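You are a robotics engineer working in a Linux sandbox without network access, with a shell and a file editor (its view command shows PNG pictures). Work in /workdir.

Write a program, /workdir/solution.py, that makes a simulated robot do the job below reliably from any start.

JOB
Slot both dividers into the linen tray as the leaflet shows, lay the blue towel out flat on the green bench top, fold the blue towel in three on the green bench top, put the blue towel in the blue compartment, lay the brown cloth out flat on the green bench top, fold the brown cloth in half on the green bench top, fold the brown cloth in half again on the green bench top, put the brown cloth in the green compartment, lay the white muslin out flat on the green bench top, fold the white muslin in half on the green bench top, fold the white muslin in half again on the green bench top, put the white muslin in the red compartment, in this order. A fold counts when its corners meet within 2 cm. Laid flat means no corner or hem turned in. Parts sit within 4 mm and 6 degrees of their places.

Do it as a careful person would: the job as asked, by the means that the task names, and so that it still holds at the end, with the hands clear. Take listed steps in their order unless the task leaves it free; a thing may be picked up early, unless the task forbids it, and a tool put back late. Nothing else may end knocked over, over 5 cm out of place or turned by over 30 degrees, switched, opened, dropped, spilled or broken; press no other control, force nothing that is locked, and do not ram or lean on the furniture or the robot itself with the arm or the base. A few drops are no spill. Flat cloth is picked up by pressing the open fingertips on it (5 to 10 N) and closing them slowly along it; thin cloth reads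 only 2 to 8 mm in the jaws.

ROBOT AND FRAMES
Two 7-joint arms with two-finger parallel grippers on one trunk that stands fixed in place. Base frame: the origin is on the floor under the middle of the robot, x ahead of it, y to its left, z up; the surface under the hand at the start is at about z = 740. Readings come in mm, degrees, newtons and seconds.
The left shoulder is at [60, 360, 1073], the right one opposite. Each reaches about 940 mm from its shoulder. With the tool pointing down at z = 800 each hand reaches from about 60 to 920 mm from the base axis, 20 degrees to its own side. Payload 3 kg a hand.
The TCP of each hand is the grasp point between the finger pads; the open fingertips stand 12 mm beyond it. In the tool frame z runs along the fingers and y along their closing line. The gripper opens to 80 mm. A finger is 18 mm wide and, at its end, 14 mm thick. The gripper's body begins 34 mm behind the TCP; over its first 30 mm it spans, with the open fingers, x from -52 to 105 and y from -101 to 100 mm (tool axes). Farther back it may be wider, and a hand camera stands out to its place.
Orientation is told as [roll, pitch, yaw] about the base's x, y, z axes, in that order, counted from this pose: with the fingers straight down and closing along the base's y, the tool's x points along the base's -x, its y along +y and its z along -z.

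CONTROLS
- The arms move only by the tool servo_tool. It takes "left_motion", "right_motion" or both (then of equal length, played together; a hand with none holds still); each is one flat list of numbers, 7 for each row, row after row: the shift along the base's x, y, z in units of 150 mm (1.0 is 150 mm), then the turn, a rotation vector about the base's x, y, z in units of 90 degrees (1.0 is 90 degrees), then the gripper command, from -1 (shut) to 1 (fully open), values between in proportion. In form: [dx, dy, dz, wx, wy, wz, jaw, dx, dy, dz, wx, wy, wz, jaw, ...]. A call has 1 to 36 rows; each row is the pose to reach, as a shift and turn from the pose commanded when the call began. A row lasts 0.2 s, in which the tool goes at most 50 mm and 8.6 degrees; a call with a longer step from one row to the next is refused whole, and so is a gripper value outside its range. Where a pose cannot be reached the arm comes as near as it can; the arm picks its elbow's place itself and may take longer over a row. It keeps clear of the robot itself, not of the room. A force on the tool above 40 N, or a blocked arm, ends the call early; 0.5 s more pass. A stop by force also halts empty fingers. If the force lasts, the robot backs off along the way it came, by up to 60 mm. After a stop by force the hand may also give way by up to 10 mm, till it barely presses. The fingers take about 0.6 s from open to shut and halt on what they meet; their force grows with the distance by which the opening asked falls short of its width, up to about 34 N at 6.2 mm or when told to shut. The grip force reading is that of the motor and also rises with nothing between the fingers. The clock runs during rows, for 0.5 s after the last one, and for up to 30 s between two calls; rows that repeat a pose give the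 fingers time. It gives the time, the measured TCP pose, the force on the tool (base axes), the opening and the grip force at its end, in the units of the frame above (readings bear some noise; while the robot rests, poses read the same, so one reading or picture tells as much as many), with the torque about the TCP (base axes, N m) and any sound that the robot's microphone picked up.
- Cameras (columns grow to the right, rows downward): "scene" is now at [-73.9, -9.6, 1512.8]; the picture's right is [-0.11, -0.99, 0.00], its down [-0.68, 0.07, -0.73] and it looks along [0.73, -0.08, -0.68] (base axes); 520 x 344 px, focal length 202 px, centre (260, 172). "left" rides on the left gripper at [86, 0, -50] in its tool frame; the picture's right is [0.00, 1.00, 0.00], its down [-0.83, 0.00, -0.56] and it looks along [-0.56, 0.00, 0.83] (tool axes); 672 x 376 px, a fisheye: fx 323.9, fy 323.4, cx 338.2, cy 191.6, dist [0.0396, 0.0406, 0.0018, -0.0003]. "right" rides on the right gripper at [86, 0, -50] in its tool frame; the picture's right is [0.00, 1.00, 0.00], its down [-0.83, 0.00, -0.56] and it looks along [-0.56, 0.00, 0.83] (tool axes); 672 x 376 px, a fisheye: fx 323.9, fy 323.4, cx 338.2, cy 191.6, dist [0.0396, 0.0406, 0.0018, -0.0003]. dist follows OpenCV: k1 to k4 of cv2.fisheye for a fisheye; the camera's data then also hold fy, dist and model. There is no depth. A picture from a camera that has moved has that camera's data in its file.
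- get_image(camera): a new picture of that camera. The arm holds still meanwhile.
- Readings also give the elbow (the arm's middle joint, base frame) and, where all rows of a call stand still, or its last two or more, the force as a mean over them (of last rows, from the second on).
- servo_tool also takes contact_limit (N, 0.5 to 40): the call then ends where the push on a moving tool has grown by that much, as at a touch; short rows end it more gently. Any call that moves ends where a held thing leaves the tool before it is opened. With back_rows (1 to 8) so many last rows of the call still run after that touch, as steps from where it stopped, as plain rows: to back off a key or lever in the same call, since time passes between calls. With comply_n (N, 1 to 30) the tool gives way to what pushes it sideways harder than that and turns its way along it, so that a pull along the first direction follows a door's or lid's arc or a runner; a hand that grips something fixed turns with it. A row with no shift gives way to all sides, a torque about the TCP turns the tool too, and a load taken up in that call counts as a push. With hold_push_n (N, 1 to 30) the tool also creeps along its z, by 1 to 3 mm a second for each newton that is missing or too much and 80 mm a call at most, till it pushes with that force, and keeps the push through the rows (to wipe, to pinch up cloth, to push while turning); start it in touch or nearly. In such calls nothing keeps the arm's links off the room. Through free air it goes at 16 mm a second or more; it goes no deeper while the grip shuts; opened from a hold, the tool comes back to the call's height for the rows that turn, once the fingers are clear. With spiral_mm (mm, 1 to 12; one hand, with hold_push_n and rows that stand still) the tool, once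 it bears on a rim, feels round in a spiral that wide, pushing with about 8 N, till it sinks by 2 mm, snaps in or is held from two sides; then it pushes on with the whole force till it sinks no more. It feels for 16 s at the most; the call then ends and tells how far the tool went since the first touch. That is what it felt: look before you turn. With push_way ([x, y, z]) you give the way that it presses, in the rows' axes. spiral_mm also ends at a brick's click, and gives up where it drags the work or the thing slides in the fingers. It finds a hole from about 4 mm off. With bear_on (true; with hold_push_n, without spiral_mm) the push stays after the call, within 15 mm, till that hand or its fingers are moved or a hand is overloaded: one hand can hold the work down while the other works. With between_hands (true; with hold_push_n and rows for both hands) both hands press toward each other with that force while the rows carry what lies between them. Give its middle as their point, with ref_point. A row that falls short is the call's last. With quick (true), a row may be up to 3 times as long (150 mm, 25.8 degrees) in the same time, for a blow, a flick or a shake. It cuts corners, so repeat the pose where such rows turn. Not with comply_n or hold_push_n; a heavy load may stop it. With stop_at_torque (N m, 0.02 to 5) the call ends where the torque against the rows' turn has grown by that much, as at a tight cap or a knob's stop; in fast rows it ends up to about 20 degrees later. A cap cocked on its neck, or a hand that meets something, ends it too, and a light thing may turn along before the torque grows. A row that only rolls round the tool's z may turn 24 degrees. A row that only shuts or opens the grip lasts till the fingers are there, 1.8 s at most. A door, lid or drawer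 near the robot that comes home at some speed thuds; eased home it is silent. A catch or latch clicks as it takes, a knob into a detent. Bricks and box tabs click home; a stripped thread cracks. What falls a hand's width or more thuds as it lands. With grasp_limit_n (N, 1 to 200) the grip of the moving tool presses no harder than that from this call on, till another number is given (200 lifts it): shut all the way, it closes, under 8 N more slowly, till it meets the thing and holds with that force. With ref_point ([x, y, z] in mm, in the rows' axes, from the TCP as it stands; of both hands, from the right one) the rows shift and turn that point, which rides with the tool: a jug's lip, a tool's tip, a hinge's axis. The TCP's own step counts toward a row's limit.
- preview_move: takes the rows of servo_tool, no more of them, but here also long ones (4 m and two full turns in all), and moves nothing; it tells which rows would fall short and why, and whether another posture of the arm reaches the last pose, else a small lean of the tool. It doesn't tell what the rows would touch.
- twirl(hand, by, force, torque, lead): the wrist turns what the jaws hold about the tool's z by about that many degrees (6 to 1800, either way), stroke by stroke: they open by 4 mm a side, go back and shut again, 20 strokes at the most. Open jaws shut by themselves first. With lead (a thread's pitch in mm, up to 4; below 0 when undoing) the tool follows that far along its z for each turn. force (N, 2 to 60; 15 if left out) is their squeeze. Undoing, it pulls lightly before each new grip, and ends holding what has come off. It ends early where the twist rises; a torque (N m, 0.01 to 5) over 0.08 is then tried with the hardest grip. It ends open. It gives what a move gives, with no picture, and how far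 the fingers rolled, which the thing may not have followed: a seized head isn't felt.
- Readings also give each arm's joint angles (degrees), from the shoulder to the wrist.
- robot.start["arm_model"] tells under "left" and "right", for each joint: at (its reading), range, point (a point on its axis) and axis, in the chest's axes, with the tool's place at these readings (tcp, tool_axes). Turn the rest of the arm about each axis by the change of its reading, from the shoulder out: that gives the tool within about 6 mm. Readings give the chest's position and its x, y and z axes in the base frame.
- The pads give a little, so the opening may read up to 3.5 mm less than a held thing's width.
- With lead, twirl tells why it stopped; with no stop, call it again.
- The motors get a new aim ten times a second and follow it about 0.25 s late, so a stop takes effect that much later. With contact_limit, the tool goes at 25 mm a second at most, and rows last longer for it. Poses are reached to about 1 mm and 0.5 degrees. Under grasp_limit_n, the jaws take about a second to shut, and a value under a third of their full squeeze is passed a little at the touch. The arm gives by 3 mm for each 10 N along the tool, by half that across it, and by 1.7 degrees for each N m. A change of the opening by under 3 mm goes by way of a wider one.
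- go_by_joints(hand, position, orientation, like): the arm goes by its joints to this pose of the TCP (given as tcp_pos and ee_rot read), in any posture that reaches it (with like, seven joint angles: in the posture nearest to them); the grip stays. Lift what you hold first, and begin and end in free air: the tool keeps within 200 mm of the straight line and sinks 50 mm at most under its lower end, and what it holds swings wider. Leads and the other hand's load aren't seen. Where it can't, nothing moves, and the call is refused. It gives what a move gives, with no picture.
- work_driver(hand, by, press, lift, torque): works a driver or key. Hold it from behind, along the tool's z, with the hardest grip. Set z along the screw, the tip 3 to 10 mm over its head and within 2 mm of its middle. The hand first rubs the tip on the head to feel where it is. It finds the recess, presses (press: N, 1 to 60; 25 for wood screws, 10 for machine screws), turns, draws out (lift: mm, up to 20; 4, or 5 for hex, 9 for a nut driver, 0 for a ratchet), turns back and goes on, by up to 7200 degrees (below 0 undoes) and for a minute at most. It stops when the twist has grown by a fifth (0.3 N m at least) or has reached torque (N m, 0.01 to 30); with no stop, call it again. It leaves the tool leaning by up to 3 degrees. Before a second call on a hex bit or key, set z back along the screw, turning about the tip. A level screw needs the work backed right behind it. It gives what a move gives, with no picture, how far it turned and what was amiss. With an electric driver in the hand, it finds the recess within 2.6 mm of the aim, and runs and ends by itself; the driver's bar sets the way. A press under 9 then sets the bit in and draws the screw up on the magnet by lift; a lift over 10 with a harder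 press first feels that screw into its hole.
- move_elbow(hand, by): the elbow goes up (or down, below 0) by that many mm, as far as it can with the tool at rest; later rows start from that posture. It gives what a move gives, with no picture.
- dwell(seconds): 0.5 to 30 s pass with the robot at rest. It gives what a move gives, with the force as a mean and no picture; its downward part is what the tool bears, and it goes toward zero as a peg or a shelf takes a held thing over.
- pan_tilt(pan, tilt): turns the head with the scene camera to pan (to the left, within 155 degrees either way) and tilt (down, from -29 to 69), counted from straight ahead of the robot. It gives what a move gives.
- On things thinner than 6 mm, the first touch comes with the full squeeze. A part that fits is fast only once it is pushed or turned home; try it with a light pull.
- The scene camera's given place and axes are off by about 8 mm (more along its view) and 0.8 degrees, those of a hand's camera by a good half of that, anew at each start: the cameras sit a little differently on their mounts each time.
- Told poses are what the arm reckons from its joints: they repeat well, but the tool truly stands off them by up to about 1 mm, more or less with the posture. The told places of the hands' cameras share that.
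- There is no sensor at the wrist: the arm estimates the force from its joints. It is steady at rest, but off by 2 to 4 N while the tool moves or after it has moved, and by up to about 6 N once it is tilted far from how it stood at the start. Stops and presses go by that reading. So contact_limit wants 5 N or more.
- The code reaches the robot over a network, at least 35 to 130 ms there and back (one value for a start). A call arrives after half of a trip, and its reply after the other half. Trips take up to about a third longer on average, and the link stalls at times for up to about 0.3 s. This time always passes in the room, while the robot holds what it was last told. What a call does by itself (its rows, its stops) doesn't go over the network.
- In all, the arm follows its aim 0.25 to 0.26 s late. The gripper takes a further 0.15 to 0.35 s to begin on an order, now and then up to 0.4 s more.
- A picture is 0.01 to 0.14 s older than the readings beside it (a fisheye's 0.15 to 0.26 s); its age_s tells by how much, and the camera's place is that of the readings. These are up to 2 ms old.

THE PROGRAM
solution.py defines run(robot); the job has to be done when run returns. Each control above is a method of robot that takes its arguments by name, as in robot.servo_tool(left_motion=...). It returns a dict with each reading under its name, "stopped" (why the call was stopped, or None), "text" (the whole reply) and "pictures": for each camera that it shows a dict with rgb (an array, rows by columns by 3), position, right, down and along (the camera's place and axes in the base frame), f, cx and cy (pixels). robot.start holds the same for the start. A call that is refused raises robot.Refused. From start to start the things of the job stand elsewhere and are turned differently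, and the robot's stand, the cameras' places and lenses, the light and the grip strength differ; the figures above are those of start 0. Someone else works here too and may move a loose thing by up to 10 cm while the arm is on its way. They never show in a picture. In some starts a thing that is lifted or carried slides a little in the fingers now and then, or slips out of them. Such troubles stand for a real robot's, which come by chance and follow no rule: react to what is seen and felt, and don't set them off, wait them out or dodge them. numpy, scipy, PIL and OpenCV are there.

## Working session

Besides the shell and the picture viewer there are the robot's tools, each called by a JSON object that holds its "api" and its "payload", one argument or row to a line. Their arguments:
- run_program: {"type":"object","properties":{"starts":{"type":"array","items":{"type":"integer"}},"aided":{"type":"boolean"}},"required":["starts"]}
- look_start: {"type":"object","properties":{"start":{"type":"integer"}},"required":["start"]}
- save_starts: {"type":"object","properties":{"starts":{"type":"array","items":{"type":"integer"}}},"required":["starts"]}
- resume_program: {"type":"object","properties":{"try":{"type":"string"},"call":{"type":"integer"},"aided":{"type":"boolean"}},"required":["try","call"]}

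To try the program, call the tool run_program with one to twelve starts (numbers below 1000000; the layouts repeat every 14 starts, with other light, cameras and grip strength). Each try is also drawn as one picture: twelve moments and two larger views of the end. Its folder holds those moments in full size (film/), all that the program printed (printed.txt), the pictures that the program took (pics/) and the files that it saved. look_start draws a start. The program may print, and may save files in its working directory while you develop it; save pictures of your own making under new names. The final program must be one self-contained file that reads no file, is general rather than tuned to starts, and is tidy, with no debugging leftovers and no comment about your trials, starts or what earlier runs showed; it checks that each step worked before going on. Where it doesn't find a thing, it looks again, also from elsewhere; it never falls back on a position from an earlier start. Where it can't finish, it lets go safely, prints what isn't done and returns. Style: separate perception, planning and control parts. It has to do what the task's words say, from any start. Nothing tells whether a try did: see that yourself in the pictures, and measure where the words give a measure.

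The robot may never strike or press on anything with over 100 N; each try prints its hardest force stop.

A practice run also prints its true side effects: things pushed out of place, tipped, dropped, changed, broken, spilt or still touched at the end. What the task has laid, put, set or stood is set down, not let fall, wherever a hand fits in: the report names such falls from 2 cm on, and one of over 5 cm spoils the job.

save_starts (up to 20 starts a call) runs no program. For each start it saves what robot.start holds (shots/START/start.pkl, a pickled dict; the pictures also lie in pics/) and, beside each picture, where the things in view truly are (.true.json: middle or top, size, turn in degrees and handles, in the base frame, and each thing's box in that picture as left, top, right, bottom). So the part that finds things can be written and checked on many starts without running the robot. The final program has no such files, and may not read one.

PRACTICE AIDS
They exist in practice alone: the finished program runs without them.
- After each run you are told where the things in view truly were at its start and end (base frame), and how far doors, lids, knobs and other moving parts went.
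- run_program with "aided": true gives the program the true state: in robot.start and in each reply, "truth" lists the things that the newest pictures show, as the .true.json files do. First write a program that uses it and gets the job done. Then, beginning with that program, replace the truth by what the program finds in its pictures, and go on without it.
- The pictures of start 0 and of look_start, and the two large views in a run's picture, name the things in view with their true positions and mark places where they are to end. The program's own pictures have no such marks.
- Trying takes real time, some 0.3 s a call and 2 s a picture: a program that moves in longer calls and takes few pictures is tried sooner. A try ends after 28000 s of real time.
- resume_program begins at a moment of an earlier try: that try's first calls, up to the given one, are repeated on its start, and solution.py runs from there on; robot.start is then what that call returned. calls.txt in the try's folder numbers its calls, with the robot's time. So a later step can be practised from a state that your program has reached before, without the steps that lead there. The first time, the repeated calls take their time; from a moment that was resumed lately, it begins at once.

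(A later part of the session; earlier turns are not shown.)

```bash
cd /workdir/dev; cat p3a_pose.py p3b_cloth.py p3c_fold.py
```

```text
# ----------------------------------------------------------------------------------------------
# Planning
# ----------------------------------------------------------------------------------------------

@dataclass(frozen=True, eq=False)
class Pose:
    """A hand's pose and opening.

    At yaw 0 the fingers close along y and the camera is on the robot's side of them. `lean` is
    the level direction in which the fingers point; its length is their angle from the vertical.
    """
    position: np.ndarray
    yaw: float = 0.0
    lean: tuple = (0.0, 0.0)
    opening: float = FULLY_OPEN

    @classmethod
    def from_vector(cls, v):
        return cls(np.array(v[:3]), float(v[3]), np.array(v[4:6]), float(v[6]))

    @classmethod
    def from_axes(cls, position, axes, near_yaw, opening):
        fingers = axes[:, 2]
        lean = unit(fingers[:2]) * np.degrees(np.arccos(np.clip(-fingers[2], -1, 1)))
        upright = rotation([-lean[1], lean[0], 0.0]) @ axes
        yaw = near_yaw + wrap(bearing(-upright[:, 0]) - near_yaw)
        return cls(np.array(position, float), yaw, lean, opening)

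    @property
    def vector(self):
        return np.concatenate([self.position, [self.yaw], self.lean, [self.opening]])

    @property
    def axes(self):
        return rotation([self.lean[1], -self.lean[0], 0]) @ rotation([0, 0, self.yaw]) @ FINGERS_DOWN

    @property
    def xy(self):
        return np.asarray(self.position[:2], float)

    def but(self, **changes):
        return replace(self, **changes)

    def toward(self, other, share):
        return Pose.from_vector(self.vector + share * (other.vector - self.vector))

    def at_z(self, z):
        return self.but(position=at_height(self.position, z))

    def shifted(self, xy=(0.0, 0.0), up=0.0):
        return self.but(position=self.position + np.append(xy, up))


def in_reach(hand, pose, margin=0.0):
    fingers = pose.axes[:, 2]
    to_shoulder = SHOULDER[hand] - pose.position + WRIST_BEHIND_TCP * fingers
    along = to_shoulder @ fingers
    across = np.linalg.norm(to_shoulder - along * fingers)
    return np.hypot(along, across - WRIST_ASIDE) <= WRIST_REACH - margin


def leant_to_reach(hand, pose, direction=None, most=45.0, margin=0.0):
    """The pose with the least extra lean that brings it within reach, or None."""
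    direction = unit(pose.xy - SHOULDER[hand][:2] if direction is None else direction)
    for angle in np.arange(0.0, most + 0.1, 2.5):
        leant = pose.but(lean=pose.lean + angle * direction)
        if in_reach(hand, leant, margin):
            return leant
    return None


def drawn_into_reach(hand, pose):
    """The pose, moved level toward the shoulder as far as need be."""
    step = 5.0 * unit(SHOULDER[hand][:2] - pose.xy)
    moved = (pose.shifted(i * step) for i in range(80))
    return next((p for p in moved if in_reach(hand, p, margin=3.0)), pose)


def yaw_range(hand, xy):
    """The least and the greatest yaw that the wrist allows at a place."""
    return np.sort(bearing(xy - SHOULDER[hand][:2]) + SIDE[hand] * np.array(WRIST_TURN))


def jaw_yaws(hand, xy, yaw):
    """The usable yaws that close the fingers along the same line as `yaw`."""
    low, high = yaw_range(hand, xy)
    return [float(y) for y in wrap(yaw, 180.0) + np.arange(-360, 361, 180) if low <= y <= high]


def jaw_yaw(hand, xy, yaw, liked):
    return min(jaw_yaws(hand, xy, yaw), key=lambda y: abs(y - liked))


def underside(pose):
    """The corners of the gripper's body on the fingers' side."""
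    return pose.position + np.array(GRIPPER_UNDERSIDE) @ pose.axes.T


def clearance(poses):
    """The least distance between the two hands."""
    left, right = (poses[hand].position + HAND_BALLS[:, :3] @ poses[hand].axes.T for hand in HANDS)
    radii = HAND_BALLS[:, 3]
    return (np.linalg.norm(left[:, None] - right, axis=2) - radii[:, None] - radii).min()


def kept_apart(poses, margin=45.0):
    """The two poses, moved away from each other as far as need be."""
    step = 6.0 * unit(poses["left"].xy - poses["right"].xy + [0.0, 1.0])
    for _ in range(40):
        if clearance(poses) >= margin:
            break
        poses = {hand: drawn_into_reach(hand, pose.shifted(SIDE[hand] * step))
                 for hand, pose in poses.items()}
    return poses


def together(steps):
    """A list of poses by hand, as paths by hand."""
    return {hand: [step[hand] for step in steps] for hand in steps[0]}


def route(starts, goals, height):
    """Steps for both hands that keep them apart, and no lower than `height` on the way."""
    def raised(poses):
        return {hand: drawn_into_reach(hand, pose.at_z(max(pose.position[2], height)))
                for hand, pose in poses.items()}

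    first, last = raised(starts), raised(goals)
    way = [{hand: first[hand].toward(last[hand], share).but(opening=goals[hand].opening)
            for hand in HANDS} for share in np.linspace(0, 1, 8)]
    if min(map(clearance, way)) < 45:
        way = [kept_apart(step) for step in way]
    else:
        way = [way[-1]]
    steps = [first] + way + [last, goals]
    return [step for before, step in zip([starts] + steps, steps)
            if any(dist(before[hand].vector, step[hand].vector) > 1 for hand in HANDS)] or [goals]


def camera_pose(place, yaw, tilt):
    """The pose that puts the hand's camera there, looking `tilt` ahead of straight down."""
    pose = Pose(np.zeros(3), yaw, (tilt - CAMERA_SQUINT) * heading(yaw))
    return pose.but(position=np.asarray(place, float) - pose.axes @ CAMERA_IN_TOOL)


def survey_poses(tray, bench):
    """Pairs of poses from which the cameras see the tray and the bench's edges from many sides."""
    left = [((60, -370), 1100, -50, 34), ((100, -270), 1050, 100, 34), ((100, -90), 1050, -75, 34)]
    right = [((-55, 245), 1030, -80, 34), ((-15, -165), 1040, 90, 29), ((45, 55), 1060, 150, 34)]
    return [{"left": camera_pose(at_height(bench.world(l[0]), l[1]), *l[2:]),
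             "right": camera_pose(at_height(tray.world(r[0]), r[1]), *r[2:])}
            for l, r in zip(left[::-1], right)]


def pose_above(xy, height, divider):
    """The right hand's pose for looking straight down, the picture's width along a divider."""
    return camera_pose(at_height(xy, BENCH_Z + height), 90.0 + divider.turn, 5.0)


def pose_beside(tray):
    """The right hand's pose for looking into the tray from over the red compartment's corner."""
    return camera_pose(at_height(tray.world((-130, 160)), BENCH_Z + 330), tray.yaw - 30, 30.0)


def divider_grasp(divider, frame):
    """The right hand's pose for taking a standing divider, or None.

    Where the divider is far, the hand leans across it; the fingers then tip it to their faces.
    """
    yaw = jaw_yaw("right", frame.origin, frame.yaw, 180.0 - divider.turn)
    across = left_of(heading(yaw))
    across *= np.sign(across @ (frame.origin - SHOULDER["right"][:2]))
    grasps = []
    for offset in divider.holds:
        upright = Pose(at_height(frame.origin + offset * heading(yaw), BENCH_Z + 33), yaw, opening=42.0)
        grasps.append(leant_to_reach("right", upright, across, most=32.5))
    return min(filter(None, grasps), key=lambda grasp: np.linalg.norm(grasp.lean), default=None)


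def divider_seat(divider, frame, grasp, tray):
    """The pose in which the divider, taken from `frame` by `grasp`, stands in its slots."""
    yaw = jaw_yaw("right", tray.world(divider.place), tray.yaw + divider.turn, grasp.yaw)
    xy = tray.world(divider.place) + (grasp.xy - frame.origin) @ heading(grasp.yaw) * heading(yaw)
    return Pose(at_height(xy, grasp.position[2] + TRAY_FLOOR_Z - BENCH_Z), yaw, opening=0.0)


def insertion_path(divider, seat, tray):
    """From over the slots to where both ends of the divider are level between the walls.

    The divider is hardly shorter than the gap. So one end is dipped in first and kept against its
    wall till the other is in: the long divider's heavier end, the short one's at the long divider.
    """
    first = unit(tray.origin - seat.xy) @ heading(seat.yaw) > 0
    ahead = heading(seat.yaw) * (1.0 if first else -1.0)
    rim = TRAY_RIM_Z - TRAY_FLOOR_Z + (4.0 if divider.turn else 1.0)
    marks = ((-3.0, rim + 22, 3.2), (-3.0, rim + 1, 3.2), (4.0, rim, 3.2), (4.8, rim - 12, 3.2),
             (3.0, rim - 15, 0.0))
    return [seat.shifted(along * ahead, up).but(lean=-tilt * ahead) for along, up, tilt in marks]


def overview_poses(middle_y=0.0):
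    return {hand: camera_pose((660, middle_y + 150 * SIDE[hand], 1220), 0.0, 18.0) for hand in HANDS}


def waiting_pose(hand):
    """Where a hand keeps out of the other's way."""
    return camera_pose((500, 540 * SIDE[hand], 1200), 0.0, 18.0)


def fingertip_depth(pose):
    """How far the lowest edge of the fingertips lies below the TCP."""
    lean = np.radians(np.linalg.norm(pose.lean))
    return FINGERTIP * np.cos(lean) + 9.0 * np.sin(lean)


def pinch_options(hand, xy, yaw, opening, play=0, floor=BENCH_Z):
    """(Awkwardness, pose) for the ways to set both fingertips on a spot, closing across `yaw`.

    The closing line may be turned by `play` degrees. For far spots the hand leans across it.
    """
    options = []
    for turn in np.arange(-play, play + 1, 15.0):
        for usable in jaw_yaws(hand, xy, yaw + turn):
            ahead = heading(usable) * np.sign(heading(usable) @ (xy - SHOULDER[hand][:2]))
            upright = Pose(at_height(xy, floor + FINGERTIP), usable, opening=opening)
            pose = leant_to_reach(hand, upright, ahead, most=40.0, margin=2.0)
            if pose:
                pose = pose.at_z(floor + fingertip_depth(pose))
                if underside(pose)[:, 2].min() > floor + 6:
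                    options.append((np.linalg.norm(pose.lean) / 25 + abs(turn) / 45, pose))
    return options


def best_pinch(options, liked):
    """Of such options, the pose that is least awkward and needs least turning from `liked`."""
    return min(options, key=lambda o: o[0] + abs(o[1].yaw - liked) / 900, default=(0, None))[1]


def reaching(hand, pose):
    """The pose with the lean that it needs, else moved toward the shoulder; clear of the bench."""
    pose = (leant_to_reach(hand, pose, most=45.0, margin=2.0)
            or drawn_into_reach(hand, pose.but(lean=42.0 * unit(pose.xy - SHOULDER[hand][:2]))))
    return pose.shifted(up=max(BENCH_Z + 7 - underside(pose)[:, 2].min(), 0.0))


@dataclass(frozen=True, eq=False)
class Span:
    """Two hands with a cloth between them. `turn` is the left hand's bearing from the right."""
    middle: np.ndarray
    turn: float
    gap: float
    yaws: np.ndarray

    @classmethod
    def of(cls, poses):
        left, right = poses["left"], poses["right"]
        return cls((left.position + right.position) / 2, 90.0 + wrap(bearing(left.xy - right.xy) - 90.0),
                   dist(left.xy, right.xy), np.array([left.yaw, right.yaw]))

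    def but(self, **changes):
        return replace(self, **changes)

    def at(self, x, y, height):
        return self.but(middle=np.array([x, y, BENCH_Z + height]))

    def toward(self, other, share):
        return Span(*(a + share * (b - a) for a, b in zip(vars(self).values(), vars(other).values())))

    def upright(self):
        half = np.append(heading(self.turn) * self.gap / 2, 0.0)
        return {hand: Pose(self.middle + SIDE[hand] * half, yaw, opening=0.0)
                for hand, yaw in zip(HANDS, self.yaws)}

    def poses(self):
        return {hand: reaching(hand, pose) for hand, pose in self.upright().items()}


def corner_pinches(hand, tip, way):
    """(Awkwardness, pose) for the ways to pinch up the hem that leaves a tip one way round."""
    hem, angle = tip.edges[way], np.radians(np.clip(tip.angle, 50, 130))
    along = np.clip((18 + 20 * np.cos(angle)) / np.sin(angle), 8, 36)
    xy = tip.xy - 3.0 * tip.inward + along * hem + 20.0 * way * left_of(hem)
    return pinch_options(hand, xy, bearing(hem), 44.0, play=45)


@dataclass(frozen=True, eq=False)
class HemGrip:
    """A tip and a pinch for each hand. `side` is 1 if the cloth lies before them, else -1."""
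    tips: dict
    pinches: dict
    side: float
    awkwardness: float

    @classmethod
    def plan(cls, pair, middle):
        """Plan for two tips of a cloth with this middle; None if the hands cannot take them."""
        tips = dict(zip(HANDS, sorted(pair, key=lambda tip: -tip.xy[1])))
        apart = tips["left"].xy - tips["right"].xy
        turn = bearing(apart)
        if abs(turn - 90) > 50:
            return None
        side = 1.0 if (middle - tips["right"].xy) @ left_of(apart) > 0 else -1.0
        options = []
        for hand in HANDS:
            way, chord = -side * SIDE[hand], turn - 90.0 - 90.0 * SIDE[hand]
            outward = chord + wrap(bearing(tips[hand].edges[way]) - chord)
            options.append([(cost, pose) for cost, pose in corner_pinches(hand, tips[hand], way)
                            if abs(pose.yaw - outward) < 50])
        grips = [cls(tips, dict(zip(HANDS, (left, right))), side, a + b)
                 for (a, left), (b, right) in itertools.product(*options)]
        grips.sort(key=lambda grip: grip.awkwardness)
        return next((grip for grip in grips if clearance(grip.pinches) > 8
                     and Span.of(grip.pinches).gap > 115), None)


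@dataclass(frozen=True, eq=False)
class Drag:
    """One hand's pinch at a tip, by which the cloth is hung up and drawn out sideways."""
    hand: str
    tip: Tip
    pinch: Pose

    @classmethod
    def plan(cls, tip):
        hand = "left" if tip.xy[1] > 0 else "right"
        pinch = best_pinch(corner_pinches(hand, tip, 1) + corner_pinches(hand, tip, -1), 0.0)
        return pinch and cls(hand, tip, pinch)


def pair_worth(tips, i, j, cloth):
    """How much of the cloth is likely to lie open after it has hung from two of its tips."""
    chances = [tip.chance for tip in tips]
    between = min(max(chances[i + 1:j], default=0), max(chances[:i] + chances[j + 1:], default=0))
    apart = dist(tips[i].xy, tips[j].xy) / cloth.size[0]
    one_hem = 0.9 if apart < 0.5 else 0.0 if apart > 1.05 else np.interp(between, (0.2, 0.45), (0.9, 0.15))
    both = chances[i] * chances[j]
    return both * (0.25 + 0.75 * one_hem) + 0.3 * (chances[i] + chances[j] - 2 * both) + 0.05 * apart


def spreading_moves(outline, cloth, shunned, near):
    """(Worth, move) for opening a cloth further, best first.

    A move is a HemGrip, a Drag, or an angle by which to turn the cloth so as to offer two tips.
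    """
    tips = [tip for tip in outline.tips() if tip.angle < 145 and tip.xy[0] > near]
    merit = [0.5 ** sum(dist(tip.xy, xy) < 25 for xy in shunned) for tip in tips]
    fairly_open = outline.area > 0.6 * np.prod(cloth.size)
    moves = [(0.12 + 0.14 * tip.chance * m, Drag.plan(tip)) for tip, m in zip(tips, merit)]
    for i, j in itertools.combinations(range(len(tips)), 2):
        worth, chord = merit[i] * merit[j] * pair_worth(tips, i, j, cloth), tips[j].xy - tips[i].xy
        grip = HemGrip.plan((tips[i], tips[j]), outline.middle)
        if grip:
            flips = fairly_open and grip.side > 0
            moves.append((worth * (0.7 if flips else 1.0) * 0.94 ** grip.awkwardness, grip))
        inward = left_of(chord) * np.sign((outline.middle - tips[i].xy) @ left_of(chord))
        turn = wrap(-bearing(inward), 360.0 if fairly_open else 180.0)
        if np.linalg.norm(chord) > 160 and (abs(turn) > 20 or not grip):
            moves.append((worth * (0.85 - abs(turn) / 1800), turn))
    return sorted((move for move in moves if move[1] is not None), key=lambda move: -move[0])


def level_span(xy, height, turn, gap):
    """A span whose fingers close across it, with the cameras on the outer sides."""
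    return Span(at_height(xy, BENCH_Z + height), turn, gap, np.array([turn - 180.0, turn]))


def lifting_path(pinches, hanging):
    """From the pinches to a span from which the cloth hangs."""
    start = Span.of(pinches)
    raised = start.at(*start.middle[:2], 130)
    clear = {hand: pose.shifted(up=45).but(opening=0.0) for hand, pose in pinches.items()}
    return [clear] + [raised.toward(hanging, share).poses() for share in np.linspace(0, 1, 6)]


def laying_path(ends, way, drop, extra=30.0, recline=0.0):
    """Brush the lower hem of a hanging cloth on the bench, then draw the cloth out to `ends`."""
    marks = [(drop + extra + 20, drop + 14, 0.0)]
    marks += [((drop + extra - 10) * (1 - share), (drop - 12) * (1 - share) ** 0.9, share)
              for share in np.linspace(0, 1, 7)]
    return [{hand: reaching(hand, end.shifted(-behind * way).but(lean=end.lean - share * recline * way)
                            .at_z(max(BENCH_Z + FINGERTIP + height, end.position[2])))
             for hand, end in ends.items()} for behind, height, share in marks]


def shove_path(outline, pivot, shift, turn):
    """A hand, and the poses through which its open fingertips slide and turn a cloth; or None.

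    To slide the cloth they bear near its leading edge, to turn it far they bear on its middle.
    """
    twisting = abs(turn) >= 20
    ways = [heading(outline.box()[0].yaw + 90 * k) for k in range(4)]
    way = max(ways, key=lambda way: way @ shift)
    frames = []
    for share in np.linspace(0, 1, 7 if twisting else 2):
        frame = Frame(pivot + share * shift, share * turn)
        beyond = frame.world(outline.rim - pivot)[:, 0].max() - BACK_LIMIT
        frames.append(Frame(frame.origin - [max(beyond, 0.0) * (share > 0), 0.0], frame.yaw))
    spot = outline.foothold(0 * way if twisting else way)
    for nearer in np.arange(0.0, 200.0, 20.0):
        if outline.grid.at(outline.depth, [spot - [nearer, 0.0]])[0] < 12:
            return None
        places = [frame.world(spot - [nearer, 0.0] - pivot) for frame in frames]
        options = []
        for hand, line in itertools.product(HANDS, (0.0, 90.0) if twisting else (0.0,)):
            far = max(places, key=lambda xy: dist(xy, SHOULDER[hand][:2]))
            low, high = yaw_range(hand, places[-1])
            for cost, pose in pinch_options(hand, far, bearing(way) + line, 76.0):
                if low < pose.yaw + turn < high and cost < (0.01 if twisting else 1.2):
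                    cost += abs(pose.yaw + turn / 2 + 30 * SIDE[hand]) / 400 - SIDE[hand] * far[1] / 500
                    options.append((cost, hand, [pose.shifted(xy - far).but(yaw=pose.yaw + frame.yaw)
                                                 for xy, frame in zip(places, frames)]))
        if options:
            return min(options, key=lambda option: option[0])[1:]
    return None


def hem_pose(hand, position, pitch, toe, opening):
    """A pose that points `pitch` ahead of straight down and closes in that same upright plane.

    The camera is on the outer side, and `toe` points the fingers toward the other hand.
    """
    sideways = Pose(np.zeros(3), -90.0 * SIDE[hand], (0.0, -SIDE[hand] * toe))
    return Pose.from_axes(position, rotation([0.0, -pitch, 0.0]) @ sideways.axes, sideways.yaw, opening)


def edge_x(bench, y):
    """Where the bench's near edge is."""
    return bench.world([-BENCH_RIM, bench.local([bench.origin[0], y])[1]])[0]


def hem_pose_in_reach(hand, position, least_pitch, toe=0.0):
    poses = [hem_pose(hand, position, pitch, toe, 0.0) for pitch in np.arange(least_pitch, 92, 2.0)]
    return next((pose for pose in poses if in_reach(hand, pose, 2.0)), poses[0])


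def clamp_paths(hand, bench, y, toe):
    """The way down before the bench's edge, and the way from there onto a hem that juts out.

    The lower finger follows the arc of a drooping hem upward, and stays level as the grip shuts.
    """
    x = edge_x(bench, y) - FINGERTIP - EDGE_CLEARANCE - 0.13 * toe

    def pose(ahead, up, opening=60.0, pitch=90.0, aside=0.0):
        position = np.array([x + ahead, y + SIDE[hand] * aside, BENCH_Z + 1.5 + up])
        return hem_pose(hand, position, pitch, toe, opening)

    return ([pose(-40, 150, pitch=70.0, aside=2 * toe), pose(-42, 20), pose(-36, 0), pose(-12, 0)],
            [pose(0, 0), pose(0, 0), pose(0, 7), pose(-5, 15), pose(-8, 27), pose(-8, 27), pose(0, 27),
             pose(0, 27, 34.0), pose(0, 14, 8.0), pose(0, 1, 2.0)])


def turning_path(hand, start, goal, toe):
    """The arc on which a clamped hem is carried over and brought down just short of `goal`."""
    end = goal - [21.0, 0.0]
    path = [hem_pose(hand, at_height(start, BENCH_Z + 25), 90.0, toe, 0.0)]
    for share in np.linspace(0, 1, 13)[2:]:
        xy = start + (end - start) * (1 - np.cos(np.pi * share)) / 2
        z = BENCH_Z + 2 + 26 * share + 0.38 * dist(start, end) * abs(np.sin(np.pi * share)) ** 0.8
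        pitch = np.interp(share, [0, 0.12, 0.55, 0.85], [90, 84, 15, -10])
        path.append(hem_pose_in_reach(hand, at_height(xy, z), pitch, toe))
    return path


def stowing_paths(start, length, middle):
    """The right hand's ways to hang a folded cloth up by its front, carry it, and lay it round `middle`."""
    def pose(xy, z, pitch):
        return hem_pose_in_reach("right", at_height(xy, z), pitch)

    hanging, end = TRAY_RIM_Z + 24 + length, middle - [length / 2 - 20, 0.0]
    lift = [pose(start, BENCH_Z + 25, 90), pose(start + [0.2 * length, 0], BENCH_Z + 0.7 * length, 70),
            pose(start + [0.55 * length, 0], hanging, 45)]
    lay = [pose(end + [ahead * (length - 20), 0], z, pitch) for ahead, z, pitch in (
        (0.97, hanging, 40), (0.97, TRAY_FLOOR_Z + length - 6, 40), (0.77, TRAY_FLOOR_Z + 0.8 * length, 35),
        (0.4, TRAY_FLOOR_Z + 10 + 0.42 * length, 22), (0.0, TRAY_FLOOR_Z + 28, 8))]
    return lift, lay[:1], lay[1:]
```

```bash
cd /workdir/dev; cat p4a_arms.py p4b_handling.py p5a_job.py
```

```text
# ----------------------------------------------------------------------------------------------
# Control
# ----------------------------------------------------------------------------------------------

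# Paces, as the most mm and degrees in one row
FAST, BRISK, GENTLE, SLOW, CREEP = (90.0, 16.0), (46.0, 8.0), (25.0, 6.0), (12.0, 4.0), (3.0, 1.2)
ROWS_PER_CALL = 36


class Setback(Exception):
    """A try at a step went wrong; the step may be tried again."""


class GiveUp(Exception):
    """A step cannot be done."""


class Arms:
    """Moves the hands, and keeps their poses and readings."""

    def __init__(self, robot):
        self.robot = robot
        self.pose = {hand: Pose(np.zeros(3), 70.0, opening=min(robot.start[f"{hand}_grip_width"],
                                                               FULLY_OPEN)) for hand in HANDS}
        self._read(robot.start, self.pose)

    def _read(self, reply, asked):
        self.readings = reply
        for hand, pose in {**self.pose, **asked}.items():
            turn = Rotation.from_euler("xyz", reply[f"{hand}_ee_rot"], degrees=True).as_matrix()
            self.pose[hand] = Pose.from_axes(reply[f"{hand}_tcp_pos"], turn @ FINGERS_DOWN,
                                             pose.yaw, pose.opening)

    def width(self, hand):
        return self.readings[f"{hand}_grip_width"]

    def squeeze(self, hand):
        return self.readings[f"{hand}_finger_force"]

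    def _rows(self, paths, pace, settle):
        """The paths cut into rows: an array of rows by hands by pose vectors."""
        last, rows = np.array([self.pose[hand].vector for hand in paths]), []
        for poses in zip(*paths.values()):
            goal = np.array([pose.vector for pose in poses])
            last[:, 6] = goal[:, 6]
            change = goal - last
            shift = np.linalg.norm(change[:, :3], axis=1).max()
            turn = np.linalg.norm(change[:, 3:6], axis=1).max() * 1.02
            count = max(int(np.ceil(max(shift / pace[0], turn / pace[1]))), 1)
            rows += [last + change * (i + 1) / count for i in range(count)]
            last = goal
        return np.array(rows + [last] * settle)

    def _motion(self, hand, vectors):
        start, numbers = self.pose[hand], []
        for pose in map(Pose.from_vector, vectors):
            turn = Rotation.from_matrix(pose.axes @ start.axes.T).as_rotvec(degrees=True)
            numbers += [*(pose.position - start.position) / 150, *turn / 90,
                        np.clip(2 * pose.opening / FULLY_OPEN - 1, -1, 1)]
        return [float(n) for n in numbers]

    def follow(self, paths, pace=BRISK, settle=0, **options):
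        """Lead hands through their lists of poses together. Gives why they stopped, or None."""
        rows = self._rows(paths, pace, settle)
        if pace is FAST:
            options["quick"] = True
        while len(rows):
            turned = np.abs(rows[:, :, 3] - [self.pose[hand].yaw for hand in paths]).max(axis=1)
            count = min([ROWS_PER_CALL, len(rows), *np.flatnonzero(turned > 160)[:1] + 1])
            part, rows = rows[:count], rows[count:]
            motions = {f"{hand}_motion": self._motion(hand, part[:, i]) for i, hand in enumerate(paths)}
            reply = self.robot.servo_tool(**motions, **options)
            self._read(reply, {hand: Pose.from_vector(part[-1, i]) for i, hand in enumerate(paths)})
            if reply["stopped"]:
                return reply["stopped"]
            if len(rows) and any(dist(self.pose[hand].vector[:6], part[-1, i, :6]) > 15
                                 for i, hand in enumerate(paths)):
                return "a hand fell short on its way"
        return None

    def go(self, paths, pace=BRISK, settle=0):
        """Like follow, for moves that should meet nothing and arrive."""
        stopped = self.follow(paths, pace, settle)
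        if stopped:
            raise Setback(stopped)
        for hand, path in paths.items():
            if dist(self.pose[hand].position, path[-1].position) > 12:
                raise Setback(f"the {hand} hand fell short")

    def can_follow(self, paths):
        rows = self._rows(paths, (400.0, 60.0), 0)[:ROWS_PER_CALL]
        motions = {f"{hand}_motion": self._motion(hand, rows[:, i]) for i, hand in enumerate(paths)}
        text = self.robot.preview_move(**motions)["text"]
        if "fall short" in text: log("preview", text[:200].replace("\n", " "))  # DEV
        return "fall short" not in text

    def set_openings(self, openings):
        """Work the fingers where the hands stand; `openings` gives each hand's successive widths."""
        return self.follow({hand: [self.pose[hand].but(opening=w) for w in widths]
                            for hand, widths in openings.items()})

    def shut(self, hands):
        """Shut the fingers hard. Where they stall, easing off a little frees them."""
        self.set_openings({hand: [0.0] for hand in hands})
        for _ in range(2):
            weak = [hand for hand in hands if self.squeeze(hand) < 15 and self.width(hand) > 0.5]
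            if weak:
                self.set_openings({hand: [self.width(hand) + 1.5, 0.0] for hand in weak})

    def travel(self, goals, height=BENCH_Z + 150):
        """Take empty hands to their goals, going no lower than `height` between them."""
        self.go(together(route(dict(self.pose), {**self.pose, **goals}, height)), FAST, settle=2)

    def let_go(self):
        """Open the hands where they are and raise them."""
        low = {hand: pose for hand, pose in self.pose.items() if pose.position[2] < BENCH_Z + 140}
        self.follow({hand: [pose.shifted(up=3).but(opening=max(pose.opening, 40.0))] * 2
                     for hand, pose in self.pose.items()})
        if low:
            self.follow({hand: [self.pose[hand].at_z(BENCH_Z + 150)] for hand in low})


class Eyes:
    """Takes the hand cameras' pictures."""

    def __init__(self, robot, arms):
        self.robot, self.arms = robot, arms
        self.cameras = {hand: Camera() for hand in HANDS}

    def view(self, hand):
        picture = self.robot.get_image(camera=hand)["pictures"][hand]
        return View(picture, self.cameras[hand], self.arms.width(hand))

    def views_from(self, poses):
        self.arms.travel({hand: drawn_into_reach(hand, pose) for hand, pose in poses.items()})
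        return {hand: self.view(hand) for hand in poses}


class Handling:
    """The hands' moves on cloth."""

    def __init__(self, arms):
        self.arms = arms

    def hover(self, poses):
        """Bring hands over their poses, and any other hand out of the way."""
        self.arms.travel({hand: poses[hand].shifted(up=65) if hand in poses else waiting_pose(hand)
                          for hand in HANDS}, BENCH_Z + 130)

    def press(self, poses, force, clear=5.0):
        """From above, set the open fingertips on the cloth."""
        arms = self.arms
        arms.follow({hand: [pose.shifted(up=clear)] for hand, pose in poses.items()}, GENTLE)
        arms.follow({hand: [arms.pose[hand]] for hand in poses}, settle=2, hold_push_n=force,
                    push_way=[0, 0, -1])

    def shove(self, hand, path, clear):
        """Slide a cloth under the fingertips."""
        arms = self.arms
        self.hover({hand: path[0]})
        self.press({hand: path[0]}, 6.0, clear)
        arms.follow({hand: [pose.at_z(arms.pose[hand].position[2]) for pose in path[1:]]}, (12.0, 5.4),
                    settle=1, hold_push_n=6.0, push_way=[0, 0, -1])
        arms.go({hand: [arms.pose[hand].shifted(up=60)]})

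    def pinch(self, poses, middle, clear=6.0):
        """Pinch the cloth up; a hand that catches nothing tries again, nearer the cloth's middle."""
        arms, empty = self.arms, dict(poses)
        self.hover(poses)
        for _ in range(3):
            self.press(empty, 7.0, clear)
            arms.shut(list(empty))
            log("pinch", {h: (arms.width(h), arms.pose[h].position, round(g.yaw), round(np.linalg.norm(g.lean))) for h, g in empty.items()})  # DEV
            empty = {hand: pose.shifted(10 * unit(middle - pose.xy)).but(opening=min(pose.opening + 14, 76))
                     for hand, pose in empty.items() if arms.width(hand) < 0.8}
            if not empty:
                return
            arms.go({hand: [arms.pose[hand].shifted(up=25), pose.shifted(up=30)]
                     for hand, pose in empty.items()}, GENTLE, settle=2)
        raise Setback("the fingers did not catch it")

    def release(self, hands, opening, away=(0.0, 0.0)):
        """Open the fingers, clear of the bench, and raise them."""
        arms = self.arms
        lowest = {hand: BENCH_Z + fingertip_depth(arms.pose[hand]) + 4 for hand in hands}
        arms.follow({hand: [arms.pose[hand].at_z(max(arms.pose[hand].position[2], z)).but(opening=opening)]
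                     for hand, z in lowest.items()})
        arms.go({hand: [drawn_into_reach(hand, arms.pose[hand].shifted(away, up=up)) for up in (16, 70)]
                 for hand in hands}, GENTLE)

    def stretch(self, span, most):
        """Part the hands till the cloth between them is taut. Gives the gap to carry it at."""
        self.arms.follow(together([span.but(gap=most).poses()]), SLOW, contact_limit=6)
        return Span.of(self.arms.pose).gap - 6

    def clamp(self, paths):
        """Close the fingers on a hem that juts out over the bench's edge. Gives whether all hold it."""
        arms = self.arms
        ways_down = {hand: way_down for hand, (way_down, _) in paths.items()}
        arms.travel({hand: ways_down[hand][0] if hand in paths else waiting_pose(hand) for hand in HANDS})
        arms.go({hand: way[1:] for hand, way in ways_down.items()})
        arms.go({hand: way_on for hand, (_, way_on) in paths.items()}, (14.0, 4.0))
        arms.shut(list(paths))
        log("clamp", {h: (arms.width(h), arms.pose[h].position) for h in paths})  # DEV
        if all(0.6 < arms.width(hand) < 16 for hand in paths):
            return True
        arms.set_openings({hand: [60.0] for hand in paths})
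        arms.go({hand: way[::-1] for hand, way in ways_down.items()})
        return False


# ----------------------------------------------------------------------------------------------
# The job
# ----------------------------------------------------------------------------------------------

class Workplace:
    """The robot, and where the bench and the tray stand."""

    def __init__(self, robot):
        self.arms = Arms(robot)
        self.eyes = Eyes(robot, self.arms)
        self.tray = self.bench = self.clear_spot = None

    def survey(self):
        """Find the bench and the tray, and learn how the cameras sit on the hands."""
        for x, aside, tilt in ((600, 0, 20), (520, 120, 28), (600, -120, 20)):
            first = self.eyes.views_from({"left": camera_pose((x, 200 + aside, 1200), 0, tilt),
                                          "right": camera_pose((x, -400 - aside, 1200), 0, tilt)})
            for hand, view in first.items():
                self.eyes.cameras[hand].learn_cast(view)
            tray, bench = spot_tray(first["right"]), spot_bench(first["left"])
            if tray and bench:
                break
        else:
            raise GiveUp("the tray or the bench is not to be seen")
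        views = list(first.values())
        for poses in survey_poses(tray, bench):
            views += self.eyes.views_from(poses).values()
        self.tray, self.bench, error = calibrate(views, list(self.eyes.cameras.values()), tray, bench)
        log("survey", self.tray, self.bench, error, [c.mount for c in self.eyes.cameras.values()])  # DEV
        __import__("pickle").dump((self.tray.__dict__, self.bench.__dict__, {h: c.__dict__ for h, c in self.eyes.cameras.items()}), open("cal.pkl", "wb"))  # DEV
        if error > 1.0:
            raise Setback("the views of the tray do not agree")

    def view_from(self, pose):
        return self.eyes.views_from({"right": pose})["right"]

    def look_at_tray(self, pose):
        """Bring the tray's frame up to date, and give the view."""
        view = self.view_from(pose)
        tray = fit_frame(self.tray, lambda frame, search: match_tray(view, frame, search), 60)
        if tray is None:
            wide = self.view_from(camera_pose(at_height(self.tray.origin, BENCH_Z + 430), 180.0, 5.0))
            self.tray = find_tray(wide) or self.tray
            view = self.view_from(pose)
            tray = fit_frame(self.tray, lambda frame, search: match_tray(view, frame, search), 30)
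        self.tray = tray or self.tray
        log("tray", self.tray, truth("linen tray"))  # DEV
        return view


def persist(step, tries, recover):
    """Run a step till it meets no setback."""
    for _ in range(tries):
        try:
            return step()
        except Setback as setback:
            last = setback
            log("SETBACK", setback)  # DEV
            recover()
    raise GiveUp(str(last))


class DividerWork:
    """Takes one divider from the bench and slots it into the tray."""

    def __init__(self, place, divider):
        self.place, self.arms, self.divider = place, place.arms, divider
        self.handled, self.heights = False, itertools.cycle((240, 275))

    def run(self):
        persist(self.try_once, 6, self.arms.let_go)

    def is_seated(self):
        place = self.place
        return sits_in_slots(place.look_at_tray(pose_beside(place.tray)), self.divider, place.tray)

    def try_once(self):
        place, divider = self.place, self.divider
        if self.handled and self.is_seated():
            return
        rough = self.search()
        place.look_at_tray(pose_above(place.tray.world(divider.place), 240, divider))
        view = place.view_from(pose_above(rough.origin, next(self.heights), divider))
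        frame = find_divider(view, divider, place.tray, place.bench)
        log("fine", frame, truth(self.divider.name))  # DEV
        if frame is None:
            raise Setback(f"the {divider.name} is no longer where it was")
        place.clear_spot = place.clear_spot or frame
        self.handled = True
        self.insert(frame, self.take(frame))
        if not self.is_seated():
            raise Setback(f"the {divider.name} does not sit in its slots")
        log("SEATED", truth(divider.name))  # DEV

    def search(self):
        place = self.place
        for local in ((30 + self.divider.turn, 300), (100, 500), (-50, 330), (100, 700)):
            view = place.view_from(pose_above(place.tray.world(local), 380, self.divider))
            rough = spot_divider([view], self.divider, place.tray, place.bench)
            log("rough", rough)  # DEV
            if rough:
                return rough
        raise Setback(f"the {self.divider.name} is not to be seen standing on the bench")

    def take(self, frame):
        grasp = divider_grasp(self.divider, frame)
        if grasp is None:
            raise GiveUp(f"the {self.divider.name} is out of reach")
        above = grasp.but(position=grasp.position - 50 * grasp.axes[:, 2])
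        self.arms.travel({"right": above}, BENCH_Z + 100)
        if self.arms.follow({"right": [grasp]}, GENTLE, settle=1, contact_limit=15):
            raise Setback(f"the fingers came down on something beside the {self.divider.name}")
        self.arms.shut(["right"])
        if not 6 < self.arms.width("right") < 13:
            raise Setback(f"the fingers missed the {self.divider.name}")
        return grasp.but(opening=0.0)

    def insert(self, frame, grasp):
        arms, tray = self.arms, self.place.tray
        seat = divider_seat(self.divider, frame, grasp, tray)
        over, *entering = insertion_path(self.divider, seat, tray)
        lifted = grasp.but(position=grasp.position - 20 * grasp.axes[:, 2]).at_z(over.position[2])
        arms.go({"right": [lifted, over]}, settle=1)
        arms.follow({"right": entering}, CREEP, settle=1, contact_limit=14)
        log("entered", arms.pose["right"].position - entering[-1].position)  # DEV
        arms.follow({"right": [entering[-1].at_z(seat.position[2] - 8)]}, SLOW, contact_limit=8)
        log("sunk", arms.pose["right"].position - seat.position)  # DEV
        if arms.pose["right"].position[2] > seat.position[2] + 4:
            self.put_back(over.position[2] + 10, grasp.position[2])
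            raise Setback(f"the {self.divider.name} did not find its slots")
        arms.set_openings({"right": [36.0]})
        arms.go({"right": [arms.pose["right"].shifted(up=60)]})

    def put_back(self, clear, standing):
        """Stand the divider where the long one stood; pressing it down also levels it."""
        arms, spot = self.arms, self.place.clear_spot
        yaw = jaw_yaw("right", spot.origin, spot.yaw, arms.pose["right"].yaw)
        back = drawn_into_reach("right", Pose(at_height(spot.origin, standing), yaw, opening=0.0))
        arms.go({"right": [arms.pose["right"].at_z(clear), back.at_z(clear), back.shifted(up=28)]})
        arms.follow({"right": [back.shifted(up=-6)]}, SLOW, contact_limit=18)
```

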